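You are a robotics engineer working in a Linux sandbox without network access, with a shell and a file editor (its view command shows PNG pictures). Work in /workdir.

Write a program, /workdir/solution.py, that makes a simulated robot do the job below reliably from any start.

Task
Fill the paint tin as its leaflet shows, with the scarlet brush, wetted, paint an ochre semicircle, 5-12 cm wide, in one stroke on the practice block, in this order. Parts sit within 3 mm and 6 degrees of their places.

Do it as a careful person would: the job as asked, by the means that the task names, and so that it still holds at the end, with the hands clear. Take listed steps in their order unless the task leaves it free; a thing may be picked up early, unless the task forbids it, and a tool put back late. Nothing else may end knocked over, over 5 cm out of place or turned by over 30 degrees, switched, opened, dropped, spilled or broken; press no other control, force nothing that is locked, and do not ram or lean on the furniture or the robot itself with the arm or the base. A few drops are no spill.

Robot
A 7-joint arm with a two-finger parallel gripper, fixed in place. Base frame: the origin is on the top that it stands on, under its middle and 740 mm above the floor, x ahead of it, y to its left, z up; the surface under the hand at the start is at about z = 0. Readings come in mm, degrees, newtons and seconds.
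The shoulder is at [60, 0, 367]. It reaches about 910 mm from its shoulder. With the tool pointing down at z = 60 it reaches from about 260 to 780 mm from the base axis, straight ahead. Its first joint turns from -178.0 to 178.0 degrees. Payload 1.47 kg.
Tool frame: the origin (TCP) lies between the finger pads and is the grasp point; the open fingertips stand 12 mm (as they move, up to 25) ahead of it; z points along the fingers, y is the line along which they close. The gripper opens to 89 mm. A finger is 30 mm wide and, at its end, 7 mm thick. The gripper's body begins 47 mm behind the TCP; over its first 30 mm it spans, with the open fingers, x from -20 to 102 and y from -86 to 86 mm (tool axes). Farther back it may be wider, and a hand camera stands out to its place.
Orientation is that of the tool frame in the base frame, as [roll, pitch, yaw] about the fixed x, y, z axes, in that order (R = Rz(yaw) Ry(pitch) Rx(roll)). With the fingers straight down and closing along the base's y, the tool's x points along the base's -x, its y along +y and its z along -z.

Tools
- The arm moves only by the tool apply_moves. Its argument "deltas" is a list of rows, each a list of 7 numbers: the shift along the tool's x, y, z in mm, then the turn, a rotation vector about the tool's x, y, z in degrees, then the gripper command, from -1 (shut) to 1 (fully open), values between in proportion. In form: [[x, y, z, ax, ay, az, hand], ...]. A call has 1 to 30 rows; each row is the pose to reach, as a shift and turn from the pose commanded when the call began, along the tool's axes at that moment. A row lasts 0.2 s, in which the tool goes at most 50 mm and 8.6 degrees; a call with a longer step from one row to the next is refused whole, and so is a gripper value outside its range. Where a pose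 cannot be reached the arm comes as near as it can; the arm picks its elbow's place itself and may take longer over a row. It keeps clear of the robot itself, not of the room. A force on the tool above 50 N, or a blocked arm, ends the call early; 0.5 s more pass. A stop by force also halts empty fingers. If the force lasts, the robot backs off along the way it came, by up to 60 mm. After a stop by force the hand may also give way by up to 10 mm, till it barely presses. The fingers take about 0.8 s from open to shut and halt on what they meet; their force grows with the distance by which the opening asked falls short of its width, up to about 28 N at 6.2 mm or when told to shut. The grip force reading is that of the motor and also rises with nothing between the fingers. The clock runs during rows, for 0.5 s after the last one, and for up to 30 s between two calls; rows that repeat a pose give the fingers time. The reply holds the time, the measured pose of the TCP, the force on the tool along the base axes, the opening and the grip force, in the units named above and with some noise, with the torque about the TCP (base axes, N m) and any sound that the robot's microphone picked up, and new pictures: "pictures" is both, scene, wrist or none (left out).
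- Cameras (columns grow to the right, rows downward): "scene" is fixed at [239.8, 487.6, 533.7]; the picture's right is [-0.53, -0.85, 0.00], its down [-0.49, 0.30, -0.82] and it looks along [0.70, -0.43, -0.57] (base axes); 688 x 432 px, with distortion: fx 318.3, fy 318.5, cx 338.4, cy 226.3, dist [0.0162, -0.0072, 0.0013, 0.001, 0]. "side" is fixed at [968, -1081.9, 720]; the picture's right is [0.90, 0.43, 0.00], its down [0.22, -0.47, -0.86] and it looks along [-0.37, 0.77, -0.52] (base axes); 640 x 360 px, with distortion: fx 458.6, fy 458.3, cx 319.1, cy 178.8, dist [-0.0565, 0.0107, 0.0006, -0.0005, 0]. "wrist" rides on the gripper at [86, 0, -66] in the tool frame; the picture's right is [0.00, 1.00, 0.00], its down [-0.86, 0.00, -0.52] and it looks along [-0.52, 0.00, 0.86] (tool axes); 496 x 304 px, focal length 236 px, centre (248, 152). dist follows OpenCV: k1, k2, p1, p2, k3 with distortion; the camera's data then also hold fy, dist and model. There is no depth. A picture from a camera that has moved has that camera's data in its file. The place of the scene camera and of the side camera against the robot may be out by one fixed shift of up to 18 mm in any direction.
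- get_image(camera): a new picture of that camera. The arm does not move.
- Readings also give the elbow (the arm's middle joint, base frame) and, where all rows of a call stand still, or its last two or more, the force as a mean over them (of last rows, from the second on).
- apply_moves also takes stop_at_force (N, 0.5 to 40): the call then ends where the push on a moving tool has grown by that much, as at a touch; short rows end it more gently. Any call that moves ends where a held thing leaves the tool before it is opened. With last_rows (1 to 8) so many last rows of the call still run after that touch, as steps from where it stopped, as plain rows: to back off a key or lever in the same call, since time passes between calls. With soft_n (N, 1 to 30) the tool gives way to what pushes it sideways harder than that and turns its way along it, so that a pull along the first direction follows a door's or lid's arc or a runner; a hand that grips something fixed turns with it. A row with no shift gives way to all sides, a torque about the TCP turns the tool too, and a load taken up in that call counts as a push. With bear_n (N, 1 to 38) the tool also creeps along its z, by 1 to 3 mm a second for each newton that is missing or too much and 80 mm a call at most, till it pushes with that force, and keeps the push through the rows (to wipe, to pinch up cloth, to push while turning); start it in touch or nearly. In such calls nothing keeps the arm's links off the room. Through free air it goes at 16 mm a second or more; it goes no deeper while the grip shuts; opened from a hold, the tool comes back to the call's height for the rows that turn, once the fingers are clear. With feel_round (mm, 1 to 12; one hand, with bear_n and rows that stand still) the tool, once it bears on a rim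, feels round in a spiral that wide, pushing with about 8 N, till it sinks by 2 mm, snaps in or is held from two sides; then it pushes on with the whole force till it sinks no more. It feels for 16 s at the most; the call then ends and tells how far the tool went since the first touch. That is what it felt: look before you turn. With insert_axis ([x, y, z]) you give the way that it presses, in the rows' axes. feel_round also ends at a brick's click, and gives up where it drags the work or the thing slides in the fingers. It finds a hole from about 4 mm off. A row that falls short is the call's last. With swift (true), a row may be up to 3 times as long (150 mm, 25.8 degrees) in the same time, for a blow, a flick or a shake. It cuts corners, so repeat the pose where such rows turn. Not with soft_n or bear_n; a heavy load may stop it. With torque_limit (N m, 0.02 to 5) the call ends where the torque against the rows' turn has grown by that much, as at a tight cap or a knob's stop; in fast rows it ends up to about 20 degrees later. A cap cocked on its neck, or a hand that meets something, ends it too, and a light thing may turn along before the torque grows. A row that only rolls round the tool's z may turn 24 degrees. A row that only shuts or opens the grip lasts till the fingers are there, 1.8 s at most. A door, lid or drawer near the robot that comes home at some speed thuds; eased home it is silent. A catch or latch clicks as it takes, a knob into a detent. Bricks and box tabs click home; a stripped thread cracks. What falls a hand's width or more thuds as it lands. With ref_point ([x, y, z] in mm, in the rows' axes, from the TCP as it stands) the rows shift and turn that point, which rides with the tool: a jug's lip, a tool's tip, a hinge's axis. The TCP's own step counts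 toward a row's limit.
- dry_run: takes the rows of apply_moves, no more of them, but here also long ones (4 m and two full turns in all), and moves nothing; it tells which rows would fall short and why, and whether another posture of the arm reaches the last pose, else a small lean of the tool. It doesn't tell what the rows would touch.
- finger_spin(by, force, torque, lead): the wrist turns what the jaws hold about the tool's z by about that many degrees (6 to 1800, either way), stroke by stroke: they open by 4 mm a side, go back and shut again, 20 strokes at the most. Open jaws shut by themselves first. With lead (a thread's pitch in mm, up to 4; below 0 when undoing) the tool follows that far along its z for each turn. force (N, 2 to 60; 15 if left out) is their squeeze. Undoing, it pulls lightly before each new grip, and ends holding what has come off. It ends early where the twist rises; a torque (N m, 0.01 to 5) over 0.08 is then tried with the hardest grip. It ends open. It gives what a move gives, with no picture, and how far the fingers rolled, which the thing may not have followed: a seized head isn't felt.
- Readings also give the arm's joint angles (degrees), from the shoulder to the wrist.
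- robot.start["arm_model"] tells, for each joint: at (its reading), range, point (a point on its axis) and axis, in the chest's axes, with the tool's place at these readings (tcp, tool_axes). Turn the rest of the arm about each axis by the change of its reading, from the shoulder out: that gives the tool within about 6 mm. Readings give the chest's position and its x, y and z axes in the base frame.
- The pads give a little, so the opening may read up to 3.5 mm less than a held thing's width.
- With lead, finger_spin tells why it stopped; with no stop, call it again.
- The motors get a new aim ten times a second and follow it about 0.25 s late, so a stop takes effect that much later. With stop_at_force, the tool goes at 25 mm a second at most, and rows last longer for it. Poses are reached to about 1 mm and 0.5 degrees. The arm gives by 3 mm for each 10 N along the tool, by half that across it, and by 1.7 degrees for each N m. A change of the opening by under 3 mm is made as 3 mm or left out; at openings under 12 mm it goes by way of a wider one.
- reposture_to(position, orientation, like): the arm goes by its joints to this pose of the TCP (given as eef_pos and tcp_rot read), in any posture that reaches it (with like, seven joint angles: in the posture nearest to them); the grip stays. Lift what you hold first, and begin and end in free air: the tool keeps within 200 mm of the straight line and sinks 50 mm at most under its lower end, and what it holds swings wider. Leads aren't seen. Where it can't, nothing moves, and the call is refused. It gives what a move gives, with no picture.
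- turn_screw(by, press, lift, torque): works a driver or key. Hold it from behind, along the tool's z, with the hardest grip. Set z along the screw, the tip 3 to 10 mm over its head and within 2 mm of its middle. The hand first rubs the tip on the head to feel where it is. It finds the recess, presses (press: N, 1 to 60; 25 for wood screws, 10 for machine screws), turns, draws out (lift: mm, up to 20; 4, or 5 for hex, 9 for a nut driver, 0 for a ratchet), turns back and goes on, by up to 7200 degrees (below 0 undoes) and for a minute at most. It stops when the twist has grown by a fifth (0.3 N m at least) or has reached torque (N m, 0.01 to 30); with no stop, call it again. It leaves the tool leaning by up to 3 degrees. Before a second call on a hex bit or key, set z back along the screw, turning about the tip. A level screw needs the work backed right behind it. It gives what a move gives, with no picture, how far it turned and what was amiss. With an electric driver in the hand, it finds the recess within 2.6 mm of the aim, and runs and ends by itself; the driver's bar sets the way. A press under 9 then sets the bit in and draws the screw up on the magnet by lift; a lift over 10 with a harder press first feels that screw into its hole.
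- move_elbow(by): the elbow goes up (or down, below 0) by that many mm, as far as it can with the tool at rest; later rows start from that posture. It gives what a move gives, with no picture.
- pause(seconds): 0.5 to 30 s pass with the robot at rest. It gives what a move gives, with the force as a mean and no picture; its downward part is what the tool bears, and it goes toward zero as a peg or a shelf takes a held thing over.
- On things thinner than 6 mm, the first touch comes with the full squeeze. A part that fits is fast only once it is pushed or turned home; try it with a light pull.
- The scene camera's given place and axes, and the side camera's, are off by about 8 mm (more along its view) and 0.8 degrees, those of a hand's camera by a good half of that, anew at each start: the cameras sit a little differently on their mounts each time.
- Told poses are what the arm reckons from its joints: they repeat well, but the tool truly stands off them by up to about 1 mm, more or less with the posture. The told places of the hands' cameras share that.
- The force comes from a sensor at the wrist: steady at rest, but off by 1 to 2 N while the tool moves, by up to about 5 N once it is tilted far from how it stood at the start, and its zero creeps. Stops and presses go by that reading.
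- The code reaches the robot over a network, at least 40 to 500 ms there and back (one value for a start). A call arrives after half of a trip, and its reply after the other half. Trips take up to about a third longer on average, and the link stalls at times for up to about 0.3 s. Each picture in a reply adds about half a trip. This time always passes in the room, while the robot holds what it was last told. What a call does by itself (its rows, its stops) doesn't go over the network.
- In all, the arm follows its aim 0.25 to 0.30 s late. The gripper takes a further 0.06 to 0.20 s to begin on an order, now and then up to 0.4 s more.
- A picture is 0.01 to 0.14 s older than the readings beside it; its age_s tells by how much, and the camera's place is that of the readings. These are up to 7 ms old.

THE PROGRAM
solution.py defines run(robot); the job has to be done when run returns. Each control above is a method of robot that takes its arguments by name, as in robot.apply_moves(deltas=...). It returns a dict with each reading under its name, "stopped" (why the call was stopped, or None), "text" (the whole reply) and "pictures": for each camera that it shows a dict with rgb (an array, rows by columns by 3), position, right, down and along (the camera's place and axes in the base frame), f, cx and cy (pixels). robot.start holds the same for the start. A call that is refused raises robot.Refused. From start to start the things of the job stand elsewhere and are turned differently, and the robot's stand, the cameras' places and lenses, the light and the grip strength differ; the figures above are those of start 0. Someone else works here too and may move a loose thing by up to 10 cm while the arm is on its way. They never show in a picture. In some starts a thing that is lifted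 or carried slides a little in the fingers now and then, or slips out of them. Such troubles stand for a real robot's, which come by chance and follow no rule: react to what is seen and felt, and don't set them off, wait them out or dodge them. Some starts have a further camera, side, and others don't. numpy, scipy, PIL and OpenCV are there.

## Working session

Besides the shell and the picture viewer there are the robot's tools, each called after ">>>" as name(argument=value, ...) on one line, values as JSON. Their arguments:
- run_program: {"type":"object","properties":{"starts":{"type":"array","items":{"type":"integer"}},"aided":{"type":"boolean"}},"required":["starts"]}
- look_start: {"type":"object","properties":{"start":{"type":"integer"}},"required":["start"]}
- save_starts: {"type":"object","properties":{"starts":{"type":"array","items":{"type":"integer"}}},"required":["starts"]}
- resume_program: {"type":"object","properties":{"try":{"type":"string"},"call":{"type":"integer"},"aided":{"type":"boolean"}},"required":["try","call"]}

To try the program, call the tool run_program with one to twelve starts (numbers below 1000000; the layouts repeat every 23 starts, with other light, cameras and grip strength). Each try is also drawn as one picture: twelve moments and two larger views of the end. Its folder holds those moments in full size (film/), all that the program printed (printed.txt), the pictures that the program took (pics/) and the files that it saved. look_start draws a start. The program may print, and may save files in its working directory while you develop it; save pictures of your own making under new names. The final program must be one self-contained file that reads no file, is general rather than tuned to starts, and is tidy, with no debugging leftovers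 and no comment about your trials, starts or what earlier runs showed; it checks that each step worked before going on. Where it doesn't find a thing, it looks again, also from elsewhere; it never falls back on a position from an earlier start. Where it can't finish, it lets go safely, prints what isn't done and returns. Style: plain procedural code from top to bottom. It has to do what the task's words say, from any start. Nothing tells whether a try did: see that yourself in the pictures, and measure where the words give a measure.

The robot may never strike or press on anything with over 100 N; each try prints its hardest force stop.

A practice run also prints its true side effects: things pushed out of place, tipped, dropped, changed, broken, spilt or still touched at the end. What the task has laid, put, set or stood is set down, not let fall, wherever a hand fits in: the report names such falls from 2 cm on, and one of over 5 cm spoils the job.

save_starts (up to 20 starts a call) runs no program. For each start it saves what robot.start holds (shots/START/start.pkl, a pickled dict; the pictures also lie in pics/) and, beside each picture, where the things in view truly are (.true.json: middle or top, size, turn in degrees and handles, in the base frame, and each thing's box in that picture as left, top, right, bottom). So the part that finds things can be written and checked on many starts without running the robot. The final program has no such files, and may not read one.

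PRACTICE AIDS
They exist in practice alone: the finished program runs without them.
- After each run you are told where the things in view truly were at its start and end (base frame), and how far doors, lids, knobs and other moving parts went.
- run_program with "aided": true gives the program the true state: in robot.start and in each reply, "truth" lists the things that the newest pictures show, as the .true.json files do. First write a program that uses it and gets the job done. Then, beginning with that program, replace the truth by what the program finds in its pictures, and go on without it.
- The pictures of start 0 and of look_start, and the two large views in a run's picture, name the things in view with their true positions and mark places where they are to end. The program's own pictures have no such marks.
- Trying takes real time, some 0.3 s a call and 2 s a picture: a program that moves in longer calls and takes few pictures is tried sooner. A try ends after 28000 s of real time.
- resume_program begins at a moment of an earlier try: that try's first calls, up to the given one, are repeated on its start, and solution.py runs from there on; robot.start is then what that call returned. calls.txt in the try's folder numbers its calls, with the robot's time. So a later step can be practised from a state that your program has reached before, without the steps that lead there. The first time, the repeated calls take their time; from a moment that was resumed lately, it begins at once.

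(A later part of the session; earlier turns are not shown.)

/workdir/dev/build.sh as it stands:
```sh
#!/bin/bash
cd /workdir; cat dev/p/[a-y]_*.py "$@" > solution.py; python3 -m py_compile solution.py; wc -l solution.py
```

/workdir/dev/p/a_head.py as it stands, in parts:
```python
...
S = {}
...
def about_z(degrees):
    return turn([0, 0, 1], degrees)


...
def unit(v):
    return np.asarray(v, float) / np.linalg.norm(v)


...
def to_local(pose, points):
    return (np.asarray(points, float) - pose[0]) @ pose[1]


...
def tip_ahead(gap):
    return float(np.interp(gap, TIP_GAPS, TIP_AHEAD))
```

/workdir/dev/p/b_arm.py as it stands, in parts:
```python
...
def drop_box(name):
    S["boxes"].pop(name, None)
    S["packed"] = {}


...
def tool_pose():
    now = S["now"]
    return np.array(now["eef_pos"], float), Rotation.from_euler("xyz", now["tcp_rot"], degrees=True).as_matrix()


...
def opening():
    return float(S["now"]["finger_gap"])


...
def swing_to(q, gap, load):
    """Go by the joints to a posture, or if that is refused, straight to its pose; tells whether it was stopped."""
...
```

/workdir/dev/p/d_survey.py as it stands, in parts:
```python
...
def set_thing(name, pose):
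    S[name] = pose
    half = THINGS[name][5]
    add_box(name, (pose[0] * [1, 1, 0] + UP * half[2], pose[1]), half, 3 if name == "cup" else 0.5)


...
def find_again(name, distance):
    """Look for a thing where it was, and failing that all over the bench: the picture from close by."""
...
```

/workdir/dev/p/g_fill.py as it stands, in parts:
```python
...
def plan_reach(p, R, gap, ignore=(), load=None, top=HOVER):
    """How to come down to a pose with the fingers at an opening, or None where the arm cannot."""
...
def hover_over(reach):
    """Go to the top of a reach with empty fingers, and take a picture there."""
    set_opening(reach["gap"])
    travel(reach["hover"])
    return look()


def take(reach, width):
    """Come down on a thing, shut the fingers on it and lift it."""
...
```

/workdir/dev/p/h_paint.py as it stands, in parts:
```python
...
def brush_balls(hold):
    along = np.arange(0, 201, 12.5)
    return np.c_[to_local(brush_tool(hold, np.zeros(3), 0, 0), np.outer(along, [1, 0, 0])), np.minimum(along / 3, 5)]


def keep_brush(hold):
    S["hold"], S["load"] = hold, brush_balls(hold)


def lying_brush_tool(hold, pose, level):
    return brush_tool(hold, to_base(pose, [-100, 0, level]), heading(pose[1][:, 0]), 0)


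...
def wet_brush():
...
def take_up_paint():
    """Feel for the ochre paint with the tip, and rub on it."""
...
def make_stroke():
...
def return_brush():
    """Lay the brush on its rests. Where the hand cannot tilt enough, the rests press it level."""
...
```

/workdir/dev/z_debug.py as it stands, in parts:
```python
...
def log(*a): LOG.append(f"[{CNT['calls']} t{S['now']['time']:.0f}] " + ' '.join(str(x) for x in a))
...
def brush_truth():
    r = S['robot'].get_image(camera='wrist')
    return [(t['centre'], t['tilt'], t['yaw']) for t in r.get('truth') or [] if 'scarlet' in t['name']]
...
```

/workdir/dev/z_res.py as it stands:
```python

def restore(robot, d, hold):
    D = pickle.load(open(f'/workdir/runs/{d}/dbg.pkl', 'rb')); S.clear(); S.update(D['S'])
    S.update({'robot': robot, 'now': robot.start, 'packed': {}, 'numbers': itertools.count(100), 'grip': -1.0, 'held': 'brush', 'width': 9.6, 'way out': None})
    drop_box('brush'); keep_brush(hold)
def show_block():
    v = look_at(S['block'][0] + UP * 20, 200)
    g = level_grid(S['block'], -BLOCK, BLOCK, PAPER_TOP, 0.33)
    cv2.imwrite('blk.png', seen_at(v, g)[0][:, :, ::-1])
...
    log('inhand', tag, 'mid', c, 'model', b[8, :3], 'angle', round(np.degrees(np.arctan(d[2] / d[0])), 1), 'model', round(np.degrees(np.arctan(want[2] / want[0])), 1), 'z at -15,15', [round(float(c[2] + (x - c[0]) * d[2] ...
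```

>>> resume_program(try="014_start9", call=86, aided=true)

```text
start 9: the program ran to its end; ended at 509 s after 161 calls; force stops 0; side effects: none; picture: runs/017_start9/film.png
truly, at the start (base frame, mm): studio paint tin middle [230.0, 310.0, 17.0], turned -90.0 degrees; lemon yellow whole pan middle [154.0, 492.0, 18.0], turned -86.0 degrees; yellow ochre whole pan middle [205.0, 689.0, 18.0], turned -49.0 degrees; orange whole pan middle [452.0, 306.0, 18.0], turned -17.0 degrees; cadmium red whole pan middle [343.0, 601.0, 18.0], turned -24.0 degrees; rose whole pan middle [131.0, 641.0, 12.0], turned -126.0 degrees; violet whole pan middle [251.0, 442.0, 18.0], turned -94.0 degrees; cobalt blue whole pan middle [301.0, 680.0, 18.0], turned -172.0 degrees; turquoise whole pan middle [86.0, 504.0, 6.0], turned -45.0 degrees; sap green whole pan middle [219.0, 524.0, 18.0], turned -83.0 degrees; burnt umber whole pan middle [256.0, 672.0, 18.0], turned 4.0 degrees; lamp black whole pan middle [245.0, 608.0, 18.0], turned -112.0 degrees; chinese white whole pan middle [429.0, 519.0, 18.0], turned -16.0 degrees; travel brush tube middle [381.0, 510.0, 24.0], turned -90.0 degrees; scarlet brush middle [320.0, 35.0, 27.0], turned 90.0 degrees; practice block middle [220.0, 105.0, 16.0], turned -90.0 degrees
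truly, at the end (base frame, mm): studio paint tin middle [230.0, 310.0, 17.0], turned -90.0 degrees; lemon yellow whole pan middle [154.0, 492.0, 18.0], turned -86.0 degrees; yellow ochre whole pan middle [266.0, 345.0, 22.0], turned -90.0 degrees; orange whole pan middle [452.0, 306.0, 18.0], turned -17.0 degrees; cadmium red whole pan middle [343.0, 601.0, 18.0], turned -24.0 degrees; rose whole pan middle [131.0, 641.0, 12.0], turned -127.0 degrees; violet whole pan middle [251.0, 442.0, 18.0], turned -94.0 degrees; cobalt blue whole pan middle [301.0, 680.0, 18.0], turned -172.0 degrees; turquoise whole pan middle [86.0, 504.0, 6.0], turned -45.0 degrees; sap green whole pan middle [219.0, 524.0, 18.0], turned -83.0 degrees; burnt umber whole pan middle [256.0, 672.0, 18.0], turned 4.0 degrees; lamp black whole pan middle [245.0, 608.0, 18.0], turned -112.0 degrees; chinese white whole pan middle [429.0, 519.0, 18.0], turned -16.0 degrees; travel brush tube middle [381.0, 510.0, 24.0], turned -90.0 degrees; scarlet brush middle [193.0, 83.0, 25.0], turned -12.0 degrees; practice block middle [220.0, 106.0, 16.0], turned -90.0 degrees
Traceback (most recent call last):
  File "solution.py", line 2017, in run
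    try: _run(robot)
         ~~~~^^^^^^^
  File "solution.py", line 2045, in _run
    hover_over(plan); drop_box('brush'); take(plan, 9.5); S['held'] = 'brush'; keep_brush(hold)
    ~~~~~~~~~~^^^^^^
  File "solution.py", line 1286, in hover_over
    set_opening(reach["gap"])
                ~~~~~^^^^^^^
TypeError: 'NoneType' object is not subscriptable

real 318 cpu 13 calls 158 looks 20
```

```bash
cd /workdir && grep -E "RES|truth|X |TROUBLE|touch" runs/017_start9/log.txt | cut -c1-200
```

```text
[30 t249] RES 109 30 5 9.6 0.1 0.3 1.6 1.2 0.5 1.2 0.4 0.3 1.5 0.0 1.6 0.3 0.4 0.1
[31 t251] truth [([236.0, 239.0, 111.0], 69, 81.0)] 40 21.847991126080238
[37 t268] touch 1.52 [0.0, -0.5, -0.1] 9.6
[66 t322] RES 109 15 9.5 9.6 0.6 2.6 2.8 1.9 2.2 1.5 1.0 1.1 1.9 1.0 1.7 1.8 2.9 2.5
[67 t323] truth [([234.0, 88.0, 109.0], 70, -85.0)] 40 21.847991126080238
[70 t333] touch 3.91 [0.7, -0.9, 0.2] 9.6
[100 t388] RES 94 20 5 0.0 -0.2 2.9 -0.1 3.1 3.2 3.3 3.0 3.0 -0.1 1.9 0.1 0.0 -0.2 -0.2
[101 t389] truth [([193.0, 83.0, 25.0], 91, -12.0)] 40 19.20553176847118
[102 t392] X the thing slipped out of the fingers
```

```bash
cd /workdir
cat >> dev/z_res.py <<'E'
def in_hand(tag):
    (c, tilt, yaw), = brush_truth() or [(None, 0, 0)]
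    if c is None: return log('inhand', tag, 'unseen')
    tool = tool_pose(); s = np.radians(90 - tilt); d = about_z(yaw) @ [np.cos(s), 0, np.sin(s)]
    b = brush_balls(S['hold']); want = unit(b[-1, :3] - b[0, :3]); d = min((tool[1].T @ (d * [k, k, 1]) for k in (1, -1)), key=lambda v: -v @ want)
    c = to_local(tool, c)
    log('inhand', tag, 'mid', c, 'model', b[8, :3], 'angle', round(np.degrees(np.arctan(d[2] / d[0])), 1), 'model', round(np.degrees(np.arctan(want[2] / want[0])), 1), 'z at -15,15', [round(float(c[2] + (x - c[0]) * d[2] / d[0]), 1) for x in (-15, 15)], opening())
E
cat > dev/z_e.py <<'E'

def _run(robot):
    global BRUSH_REACH
    restore(robot, '014_start9', (180, 10, 20.21)); S['held'] = S['load'] = None; S['grip'] = opening() / 44.5 - 1
    set_thing('brush', S['brush home'])
    for n in ("rest -31", "rest 49"): drop_box(n)
    BRUSH_REACH, side, tilt, depth = 95, 180, 10, 11
    hold = side, tilt, tip_ahead(10) - depth
    find_again('brush', 200)
    plan = plan_reach(*lying_brush_tool(hold, S["brush"], 27), 30, ("brush",), brush_balls(hold))
    hover_over(plan); drop_box('brush'); take(plan, 9.5); S['held'] = 'brush'; keep_brush(hold)
    in_hand('took'); wet_brush(); take_up_paint(); in_hand('rubbed'); make_stroke(); in_hand('painted'); return_brush()
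    show_block()
E
dev/build.sh dev/z_debug.py dev/z_res.py dev/z_e.py
```

```text
2050 solution.py
```

>>> resume_program(try="014_start9", call=86, aided=true)

```text
start 9: the program ran to its end; ended at 294 s after 49 calls; force stops 0; side effects: none; picture: runs/018_start9/film.png
truly, at the start (base frame, mm): studio paint tin middle [230.0, 310.0, 17.0], turned -90.0 degrees; lemon yellow whole pan middle [154.0, 492.0, 18.0], turned -86.0 degrees; yellow ochre whole pan middle [205.0, 689.0, 18.0], turned -49.0 degrees; orange whole pan middle [452.0, 306.0, 18.0], turned -17.0 degrees; cadmium red whole pan middle [343.0, 601.0, 18.0], turned -24.0 degrees; rose whole pan middle [131.0, 641.0, 12.0], turned -126.0 degrees; violet whole pan middle [251.0, 442.0, 18.0], turned -94.0 degrees; cobalt blue whole pan middle [301.0, 680.0, 18.0], turned -172.0 degrees; turquoise whole pan middle [86.0, 504.0, 6.0], turned -45.0 degrees; sap green whole pan middle [219.0, 524.0, 18.0], turned -83.0 degrees; burnt umber whole pan middle [256.0, 672.0, 18.0], turned 4.0 degrees; lamp black whole pan middle [245.0, 608.0, 18.0], turned -112.0 degrees; chinese white whole pan middle [429.0, 519.0, 18.0], turned -16.0 degrees; travel brush tube middle [381.0, 510.0, 24.0], turned -90.0 degrees; scarlet brush middle [320.0, 35.0, 27.0], turned 90.0 degrees; practice block middle [220.0, 105.0, 16.0], turned -90.0 degrees
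truly, at the end (base frame, mm): studio paint tin middle [230.0, 310.0, 17.0], turned -90.0 degrees; lemon yellow whole pan middle [154.0, 492.0, 18.0], turned -86.0 degrees; yellow ochre whole pan middle [267.0, 346.0, 22.0], turned -90.0 degrees; orange whole pan middle [452.0, 306.0, 18.0], turned -17.0 degrees; cadmium red whole pan middle [343.0, 601.0, 18.0], turned -24.0 degrees; rose whole pan middle [131.0, 641.0, 12.0], turned -126.0 degrees; violet whole pan middle [251.0, 442.0, 18.0], turned -94.0 degrees; cobalt blue whole pan middle [301.0, 680.0, 18.0], turned -172.0 degrees; turquoise whole pan middle [86.0, 504.0, 6.0], turned -45.0 degrees; sap green whole pan middle [219.0, 524.0, 18.0], turned -83.0 degrees; burnt umber whole pan middle [256.0, 672.0, 18.0], turned 4.0 degrees; lamp black whole pan middle [245.0, 608.0, 18.0], turned -112.0 degrees; chinese white whole pan middle [429.0, 519.0, 18.0], turned -16.0 degrees; travel brush tube middle [381.0, 510.0, 24.0], turned -90.0 degrees; scarlet brush middle [321.0, 35.0, 27.0], turned 90.0 degrees; practice block middle [220.0, 105.0, 16.0], turned -90.0 degrees
[ WARN:0@129.605] global loadsave.cpp:1063 imwrite_ Unsupported depth image for selected encoder is fallbacked to CV_8U.
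real 129 cpu 4 calls 43 looks 3
```

```bash
cd /workdir && cut -c1-200 runs/018_start9/log.txt
```

```text
[2 t194] found brush [274.1  89.3  -0.3] -89.9 v0 | scarlet brush d[ 0.5  0.1 27. ] tilt 91 yaw 90.0
[5 t200] command TROUBLE reposture_to was refused: it found no way there; nothing moved
[10 t210]   down err(tool) [-0.5 -0.5  0.8] rot [ 0.2 -0.1  0.1] 
[12 t213] took 9.6 27.7
[12 t213] inhand took mid [-4.6  0.  11.9] model [-4.9  0.  13.3] angle 8.8 model 10.0 z at -15,15 [10.3, 14.9] 9.6
[12 t213] command TROUBLE reposture_to was refused: it found no way there; nothing moved
[13 t217] command TROUBLE reposture_to was refused: it found no way there; nothing moved
[18 t227] stage dip 200 50 1 [ 25.  18.   0. 125.   4.  77.   3.] (180, 10, 14.21)
[20 t231]   down err(tool) [0.2 0.1 0. ] rot [-0.3 -0.2  0.1] 
[24 t240] stage rub 240 40 0 [ 59.  21.  -0. 127.  -0.  64.  -0.] (180, 10, 14.21)
[26 t246]   down err(tool) [-4.3  0.3 -6.4] rot [ 0.1 -0.  -0.1] stopped
[26 t246] touch -1.27 [1.8, -0.4, -0.1] 9.6
[27 t252] rows False [1.0, 0.0, 1.5] [0.2 1.4 0.6]
[28 t253] inhand rubbed mid [-3.3 -0.2 14.5] model [-5.   0.  13.9] angle 1.3 model 3.2 z at -15,15 [14.2, 14.9] 9.6
[30 t258] stage stroke 260 40 24 [ 52.   1.  -0. 160. -21.  54. -11.] (180, np.float64(3.198371026944973), 14.21)
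[32 t269] rows False [2.8, 0.5, 0.6] [ 0.3 -0.1  0.1]
[33 t271] inhand painted mid [-2.9 -0.  18.5] model [-4.8  0.  15.7] angle -19.8 model -16.8 z at -15,15 [22.8, 12.0] 9.6
[37 t283]   down err(tool) [-0.4  1.1 -2.2] rot [-0.4 -0.1  0.3] stopped
[37 t283] touch 0.72 [-1.1, -0.6, 7.1] 9.6
```

View /workdir/runs/018_start9/blk.png

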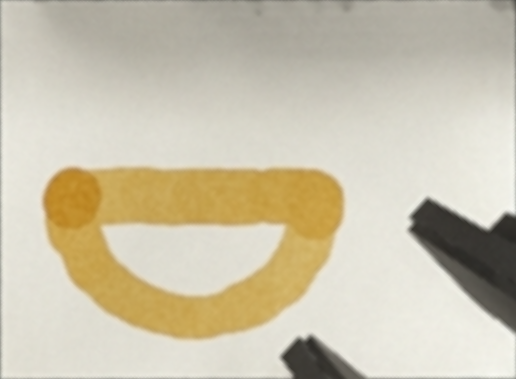

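```bash
cd /workdir
sed -n 116,366p dev/p/c_cam.py; cat dev/t17.py
```

```text
def contrasts(rgb):
    red, green, blue = rgb[..., 0], rgb[..., 1], rgb[..., 2]
    return np.stack([(red + green + blue) / 3, red - green, 0.8 * ((red + green) / 2 - blue)], axis=-1)


def from_above(views, points):
    """The colours at level points, each from the picture that shows it most steeply, and where any does."""
    rgb, nearest = np.zeros(points.shape, np.float32), np.full(points.shape[:-1], np.inf)
    for view in views:
        colour, visible = seen_at(view, points)
        aside = np.linalg.norm((points - view["pose"][0])[..., :2], axis=-1)
        better = visible & (aside < nearest) & ~stand_hides(view["pose"][0], points, 2)
        rgb[better], nearest[better] = colour[better], aside[better]
    return rgb, np.isfinite(nearest)


def filled(rgb, known):
    """The picture with each unknown spot in the colour of the nearest known one."""
    rows, columns = distance_transform_edt(~known, return_distances=False, return_indices=True)
    return np.where(known[..., None], rgb, cv2.blur(rgb[rows, columns], (15, 15)))


def best_matches(views, draw, radius, z, frame, reach, pitch, yaws, count=1, skip=None):
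    """Where a flat drawing fits the pictures best: a list of (score, pose), best first.

    draw(x, y) gives the drawing's colours at points of its own frame, with NaN outside it.
    """
    radius, reach = np.ceil(np.array([radius, reach]) / pitch) * pitch
    x, y = np.meshgrid(*[np.arange(-radius, radius + pitch / 2, pitch)] * 2)
    points = level_grid(frame, (-reach - radius,) * 2, (reach + radius,) * 2, z, pitch)
    rgb, visible = from_above(views, points)
    if skip is not None:
        visible &= ~skip(points)
    if not visible.any():
        return [(0.0, frame)]
    rgb = filled(rgb, visible)
    image = contrasts(rgb).astype(np.float32)
    scores = []
    for yaw in yaws:
        c, s = np.cos(np.radians(yaw)), np.sin(np.radians(yaw))
        drawing = contrasts(draw(c * x + s * y, c * y - s * x))
        inside = np.isfinite(drawing[..., 0]).astype(np.float32)
        drawing = np.nan_to_num(drawing - np.nanmean(drawing, axis=(0, 1))).astype(np.float32)
        sums = [cv2.matchTemplate(image[..., k], inside, cv2.TM_CCORR) for k in range(3)]
        spread = cv2.matchTemplate((image ** 2).sum(axis=2), inside, cv2.TM_CCORR)
        spread = np.maximum(spread - sum(v ** 2 for v in sums) / inside.sum(), 0) + 150 * inside.sum()
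        scores.append(cv2.matchTemplate(image, drawing, cv2.TM_CCORR) / np.sqrt(spread * (drawing ** 2).sum()))
    scores, found = np.array(scores), []
    for _ in range(count):
        k, row, column = np.unravel_index(scores.argmax(), scores.shape)
        place = to_base(frame, [column * pitch - reach, row * pitch - reach, 0]) * [1, 1, 0]
        found.append((float(scores[k, row, column]), (place, frame[1] @ about_z(yaws[k]))))
        near = int(80 / pitch)
        scores[:, max(0, row - near):row + near, max(0, column - near):column + near] = -1
    return found


def painted(x, layers):
    """A drawing made of (where, colour) layers, the last on top."""
    rgb = np.full(x.shape + (3,), np.nan)
    for where, colour in layers:
        rgb[where] = colour
    return rgb


def within(x, y, centre, half):
    return (np.abs(x - centre[0]) < half[0]) & (np.abs(y - centre[1]) < half[1])


def find_edges(view, points, normals, reach, strength=12.0):
    """Search across each point for the step from bright to dark: (found, pixel, normal in the picture)."""
    steps = np.arange(-reach - 1.5, reach + 1.51, 0.15)
    lines = points[:, None] + normals[:, None] * steps[:, None]
    rgb, visible = seen_at(view, lines)
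    fall = -gaussian_filter1d(rgb.mean(axis=2), 3, axis=1, order=1) / 0.15
    fall[:, :8] = fall[:, -8:] = 0
    pixel = project(view, lines[np.arange(len(points)), fall.argmax(axis=1)])
    along = project(view, points + np.cross(normals, UP)) - project(view, points)
    across = np.c_[-along[:, 1], along[:, 0]] / np.linalg.norm(along, axis=1, keepdims=True)
    return visible.all(axis=1) & (fall.max(axis=1) > strength), pixel, across


def rectangle_outline(half, z, count=22):
    points, normals = [], []
    for axis, side in itertools.product((0, 1), (-1, 1)):
        for t in np.linspace(-0.9, 0.9, count):
            normal = np.eye(3)[axis] * side
            points.append(normal * half[axis] + np.eye(3)[1 - axis] * half[1 - axis] * t + UP * z)
            normals.append(normal)
    return np.array(points), np.array(normals)


# ---------------------------------------------------------------- the tin

def draw_tin(x, y):
    """The open tin from above, about the middle of its hinge, with the pans that are in it."""
    patches = [((0, 62), (94, 136), MAT_GREY), ((0, 62), (82, 125), (35, 38, 50)), ((0, 0), TRAY, (235, 235, 232)),
               ((0, 124), (75, 56), (215, 215, 205)), (GROOVE, (52, 6), (175, 175, 172))]
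    for i in range(12):
        patches += [(SWATCHES[i], (9, 16), COLOURS[i]), (WELLS[i], (9, 14), COLOURS[i] if i in S["seated"] else 190)]
    return painted(x, [(within(x, y + 62, centre, half), colour) for centre, half, colour in patches])


def match_tin(view, frame, reach, pitch, yaws, count=1):
    found = best_matches([view], draw_tin, 160, 18, frame, reach, pitch, yaws, count)
    return [(score, (to_base(pose, [0, -62, 0]), pose[1])) for score, pose in found]


def tin_marks(view, tin, reach):
    """The tray's edges and the middles of the lid's colour patches, as found in a picture."""
    points, normals = rectangle_outline(TRAY, TRAY_TOP)
    found, pixel, across = find_edges(view, to_base(tin, points), normals @ tin[1].T, reach)
    marks = [(points[found], pixel[found], across[found])]
    for swatch in SWATCHES[:WHITE]:
        patch = level_grid(tin, swatch[:2] - [11.5, 19], swatch[:2] + [11.5, 19], CHART_TOP, 0.5)
        rgb, visible = seen_at(view, patch)
        pale = rgb.min(axis=2)
        high, low = np.percentile(pale, (92, 55))
        if visible.all() and high - low > 25:
            weight = np.clip(2 * (high - pale) / (high - low) - 0.5, 0, 1)[..., None]
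            middle = project(view, (patch * weight).sum(axis=(0, 1)) / weight.sum())
            marks.append(([swatch] * 2, [middle] * 2, 1.5 * np.eye(2)))
    return [np.concatenate(column) for column in zip(*marks)]


def mark_errors(view, marks, pose, camera=None):
    points, pixel, across = marks
    return ((project(view, to_base(pose, points), camera) - pixel) * across).sum(axis=1)


def fit_flat(view, pose, find_marks, reaches, height_play):
    """Refine a level pose on one picture: (pose, marks), or None where too little of it fits."""
    x = np.array([*pose[0][:2], heading(pose[1][:, 0]), 0.0])
    for reach in reaches:
        marks = find_marks(view, flat_pose(*x), reach)
        if len(marks[0]) < 20:
            return None
        fit = least_squares(lambda v: np.r_[mark_errors(view, marks, flat_pose(*v)), v[3] / height_play],
                            x, loss="cauchy", f_scale=max(0.5, reach / 5))
        x = fit.x
    good = np.abs(mark_errors(view, marks, flat_pose(*x))) < 1.2
    grip_on_pose = np.linalg.eigvalsh(fit.jac[:, :3].T @ fit.jac[:, :3])[0]
    if good.sum() < 20 or good.mean() < 0.7 or grip_on_pose < 2:
        return None
    return flat_pose(*x), [column[good] for column in marks]


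def tin_in_view(view, guess, reach=40, yaws=range(-12, 13, 4)):
    hinge = to_base(guess, [0, 62, 0]) * [1, 1, 0], guess[1]
    for score, pose in match_tin(view, hinge, reach, 2.5, list(yaws)):
        if score > 0.45:
            return fit_flat(view, pose, tin_marks, (7, 4, 2, 2), 0.5 if S["mount"].any() else 20)
    return None


def set_tin(pose):
    S["tin"] = pose
    box_between("tin", flat_pose(*pose[0][:2], heading(pose[1][:, 0])), [-81, -62, 0], [81, 188, TRAY_TOP], 0.3)
    for i in S["seated"]:
        add_box(f"well {i}", (to_base(pose, [*WELLS[i], WELL_FLOOR + PAN[2]]), pose[1]), PAN, 0.3)


def guess_tin(views):
    """Likely places of the tin from pictures taken far off, best first."""
    found = []
    for view in views:
        found += match_tin(view, flat_pose(150, 100, 0), 750, 6, list(range(0, 360, 8)), 2)
    found = [(score, pose) for score, pose in found if 200 < np.linalg.norm(pose[0]) < 850]
    support = [sum(s for s, other in found if np.linalg.norm(other[0] - pose[0]) < 50) + score
               for score, pose in found if score > 0.4]
    poses = [pose for score, pose in found if score > 0.4]
    return [poses[k] for k in np.argsort(support)[::-1]]


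def find_tin():
    """Look for the tin with the hand's camera, first where the start's pictures suggest."""
    pictures = S["robot"].start["pictures"]
    views = [hand_view(p, tool_pose(), opening()) if name == "wrist" else make_view(p)
             for name, p in pictures.items()]
    bearing = heading(tool_pose()[0] - S["shoulder"])
    bearings = [heading(pose[0] - S["shoulder"]) for pose in guess_tin(views)[:2]]
    for bearing in bearings + [bearing + k for k in (0, 45, -45, 90, -90)]:
        p = S["shoulder"] * [1, 1, 0] + about_z(bearing) @ [370, 0, 300]
        q = posture_for(p, hand_down(bearing, 35), opening())
        if q is None:
            continue
        travel(q)
        view = look()
        for guess in guess_tin([view]):
            fit = tin_in_view(view, guess)
            if fit is not None:
                return fit[0]
    raise Trouble("the paint tin was not found")


def calibrate(tin):
    """Work out how the hand's camera sits on its mount, from pictures of the tin from all round."""
    shots = []
    for yaw, tilt, distance, aside in ((0, 0, 230, 0.45), (0, 0, 230, 0), (180, 0, 230, -0.45), (180, 0, 230, 0),
                                       (-90, 25, 280, 0.5), (-90, 25, 280, -0.5), (90, 25, 220, 0), (-90, -5, 190, 0),
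                                       (45, 25, 250, 0), (135, 25, 250, 0), (-30, 25, 230, 0), (-150, 25, 230, 0)):
        R = hand_down(heading(tin[1][:, 0]) + yaw, tilt)
        p = to_base(tin, [0, 40, 18]) - R @ (CAMERA_AT + distance * CAMERA_AXES @ unit([aside, -0.1, 1]))
        q = posture_for(p, R, opening(), room=15)
        if q is not None and len(shots) < 8:
            shots.append(q)
    views = []
    for q in sorted(shots, key=lambda q: q[6]):
        travel(q)
        views.append(look())
    return fit_mount(views, tin)


def fit_mount(views, tin):
    def errors(x):
        seen = [mark_errors(view, marks, flat_pose(*x[6:]), mounted(view["told"], x[:6])) for view, marks in fits]
        return np.concatenate(seen + [x[:3] / 10, x[3:6], x[9:] * 2])

    fits = [(view, fit[1]) for view in views for fit in [tin_in_view(view, tin)] if fit is not None]
    if len(fits) < 4:
        raise Trouble("too few clear pictures of the tin")
    x = np.array([0] * 6 + [*tin[0][:2], heading(tin[1][:, 0]), 0])
    for _ in range(3):
        x = least_squares(errors, x, loss="cauchy", f_scale=0.5).x
        fits = [(view, tin_marks({**view, "pose": mounted(view["told"], x[:6])}, flat_pose(*x[6:]), 2))
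                for view in views]
    if np.median(np.abs(errors(x))) > 0.5:
        raise Trouble("the pictures of the tin do not agree")
    S["mount"] = x[:6]
    return flat_pose(*x[6:])


def find_tin_again():
    for slant in (None, S["tin"][1] @ [0, 0.5, -1]):
        view = look_at(to_base(S["tin"], [0, 50, TRAY_TOP]), 300, slant)
        fit = tin_in_view(view, S["tin"], 130, range(-44, 45, 4))
        if fit is not None:
            return set_tin(fit[0])
    return set_tin(find_tin())


def check_tin(view):
    """Measure the tin anew on a close picture; if it is not where it was, find it again and say so."""
    fit = fit_flat(view, S["tin"], tin_marks, (4, 2, 2), 0.5)
    if fit is None or np.linalg.norm(fit[0][0] - S["tin"][0]) > 5:
        find_tin_again()
        return False
    set_tin(fit[0])
    return True


__name__='x'; exec(open('dev/t14.py').read())
for i in map(int,sys.argv[1:]):
    setup(i); t=time.time()
    for p in list(S['pans']): forget_pan(p)
    S['seated']=set(range(12)); set_tin(S['tin']); drop_box('tube'); note_rests('brush'); S['brush home']=S['brush']; out=[]
    try:
        plan=plan_brush_grip(27); out.append(f"hold {np.round(plan['hold']).tolist()} j4 {plan['hover'][3]:.0f}"); set_opening(30); travel(plan['hover']); drop_box('brush'); set_opening(10); S['width']=0; keep_brush(plan['hold'])
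        if plan['steepen']: steepen_brush(); out.append(f"steep {to_local(S['tin'],S['free place']).round()}")
        for n in list(STAGES)[1:]:
            p,poses=go_to_stage(n); out.append(f"{n} y{wrap(p['yaw']-heading(S['tin'][1][:,0])):.0f} s{p['slope']} c{p['cost']:.0f} ")
            keep_brush(pivoted(S['hold'],{'dip':0,'rub':6,'stroke':20}[n]))
        move_by(UP*25); return_brush(); out.append(f"ret {np.degrees(np.arccos(-tool_pose()[1][2,2])):.0f} of {S['hold'][1]}")
    except Trouble as e: out.append(str(e))
    print(i,round(time.time()-t),' | '.join(out))
```

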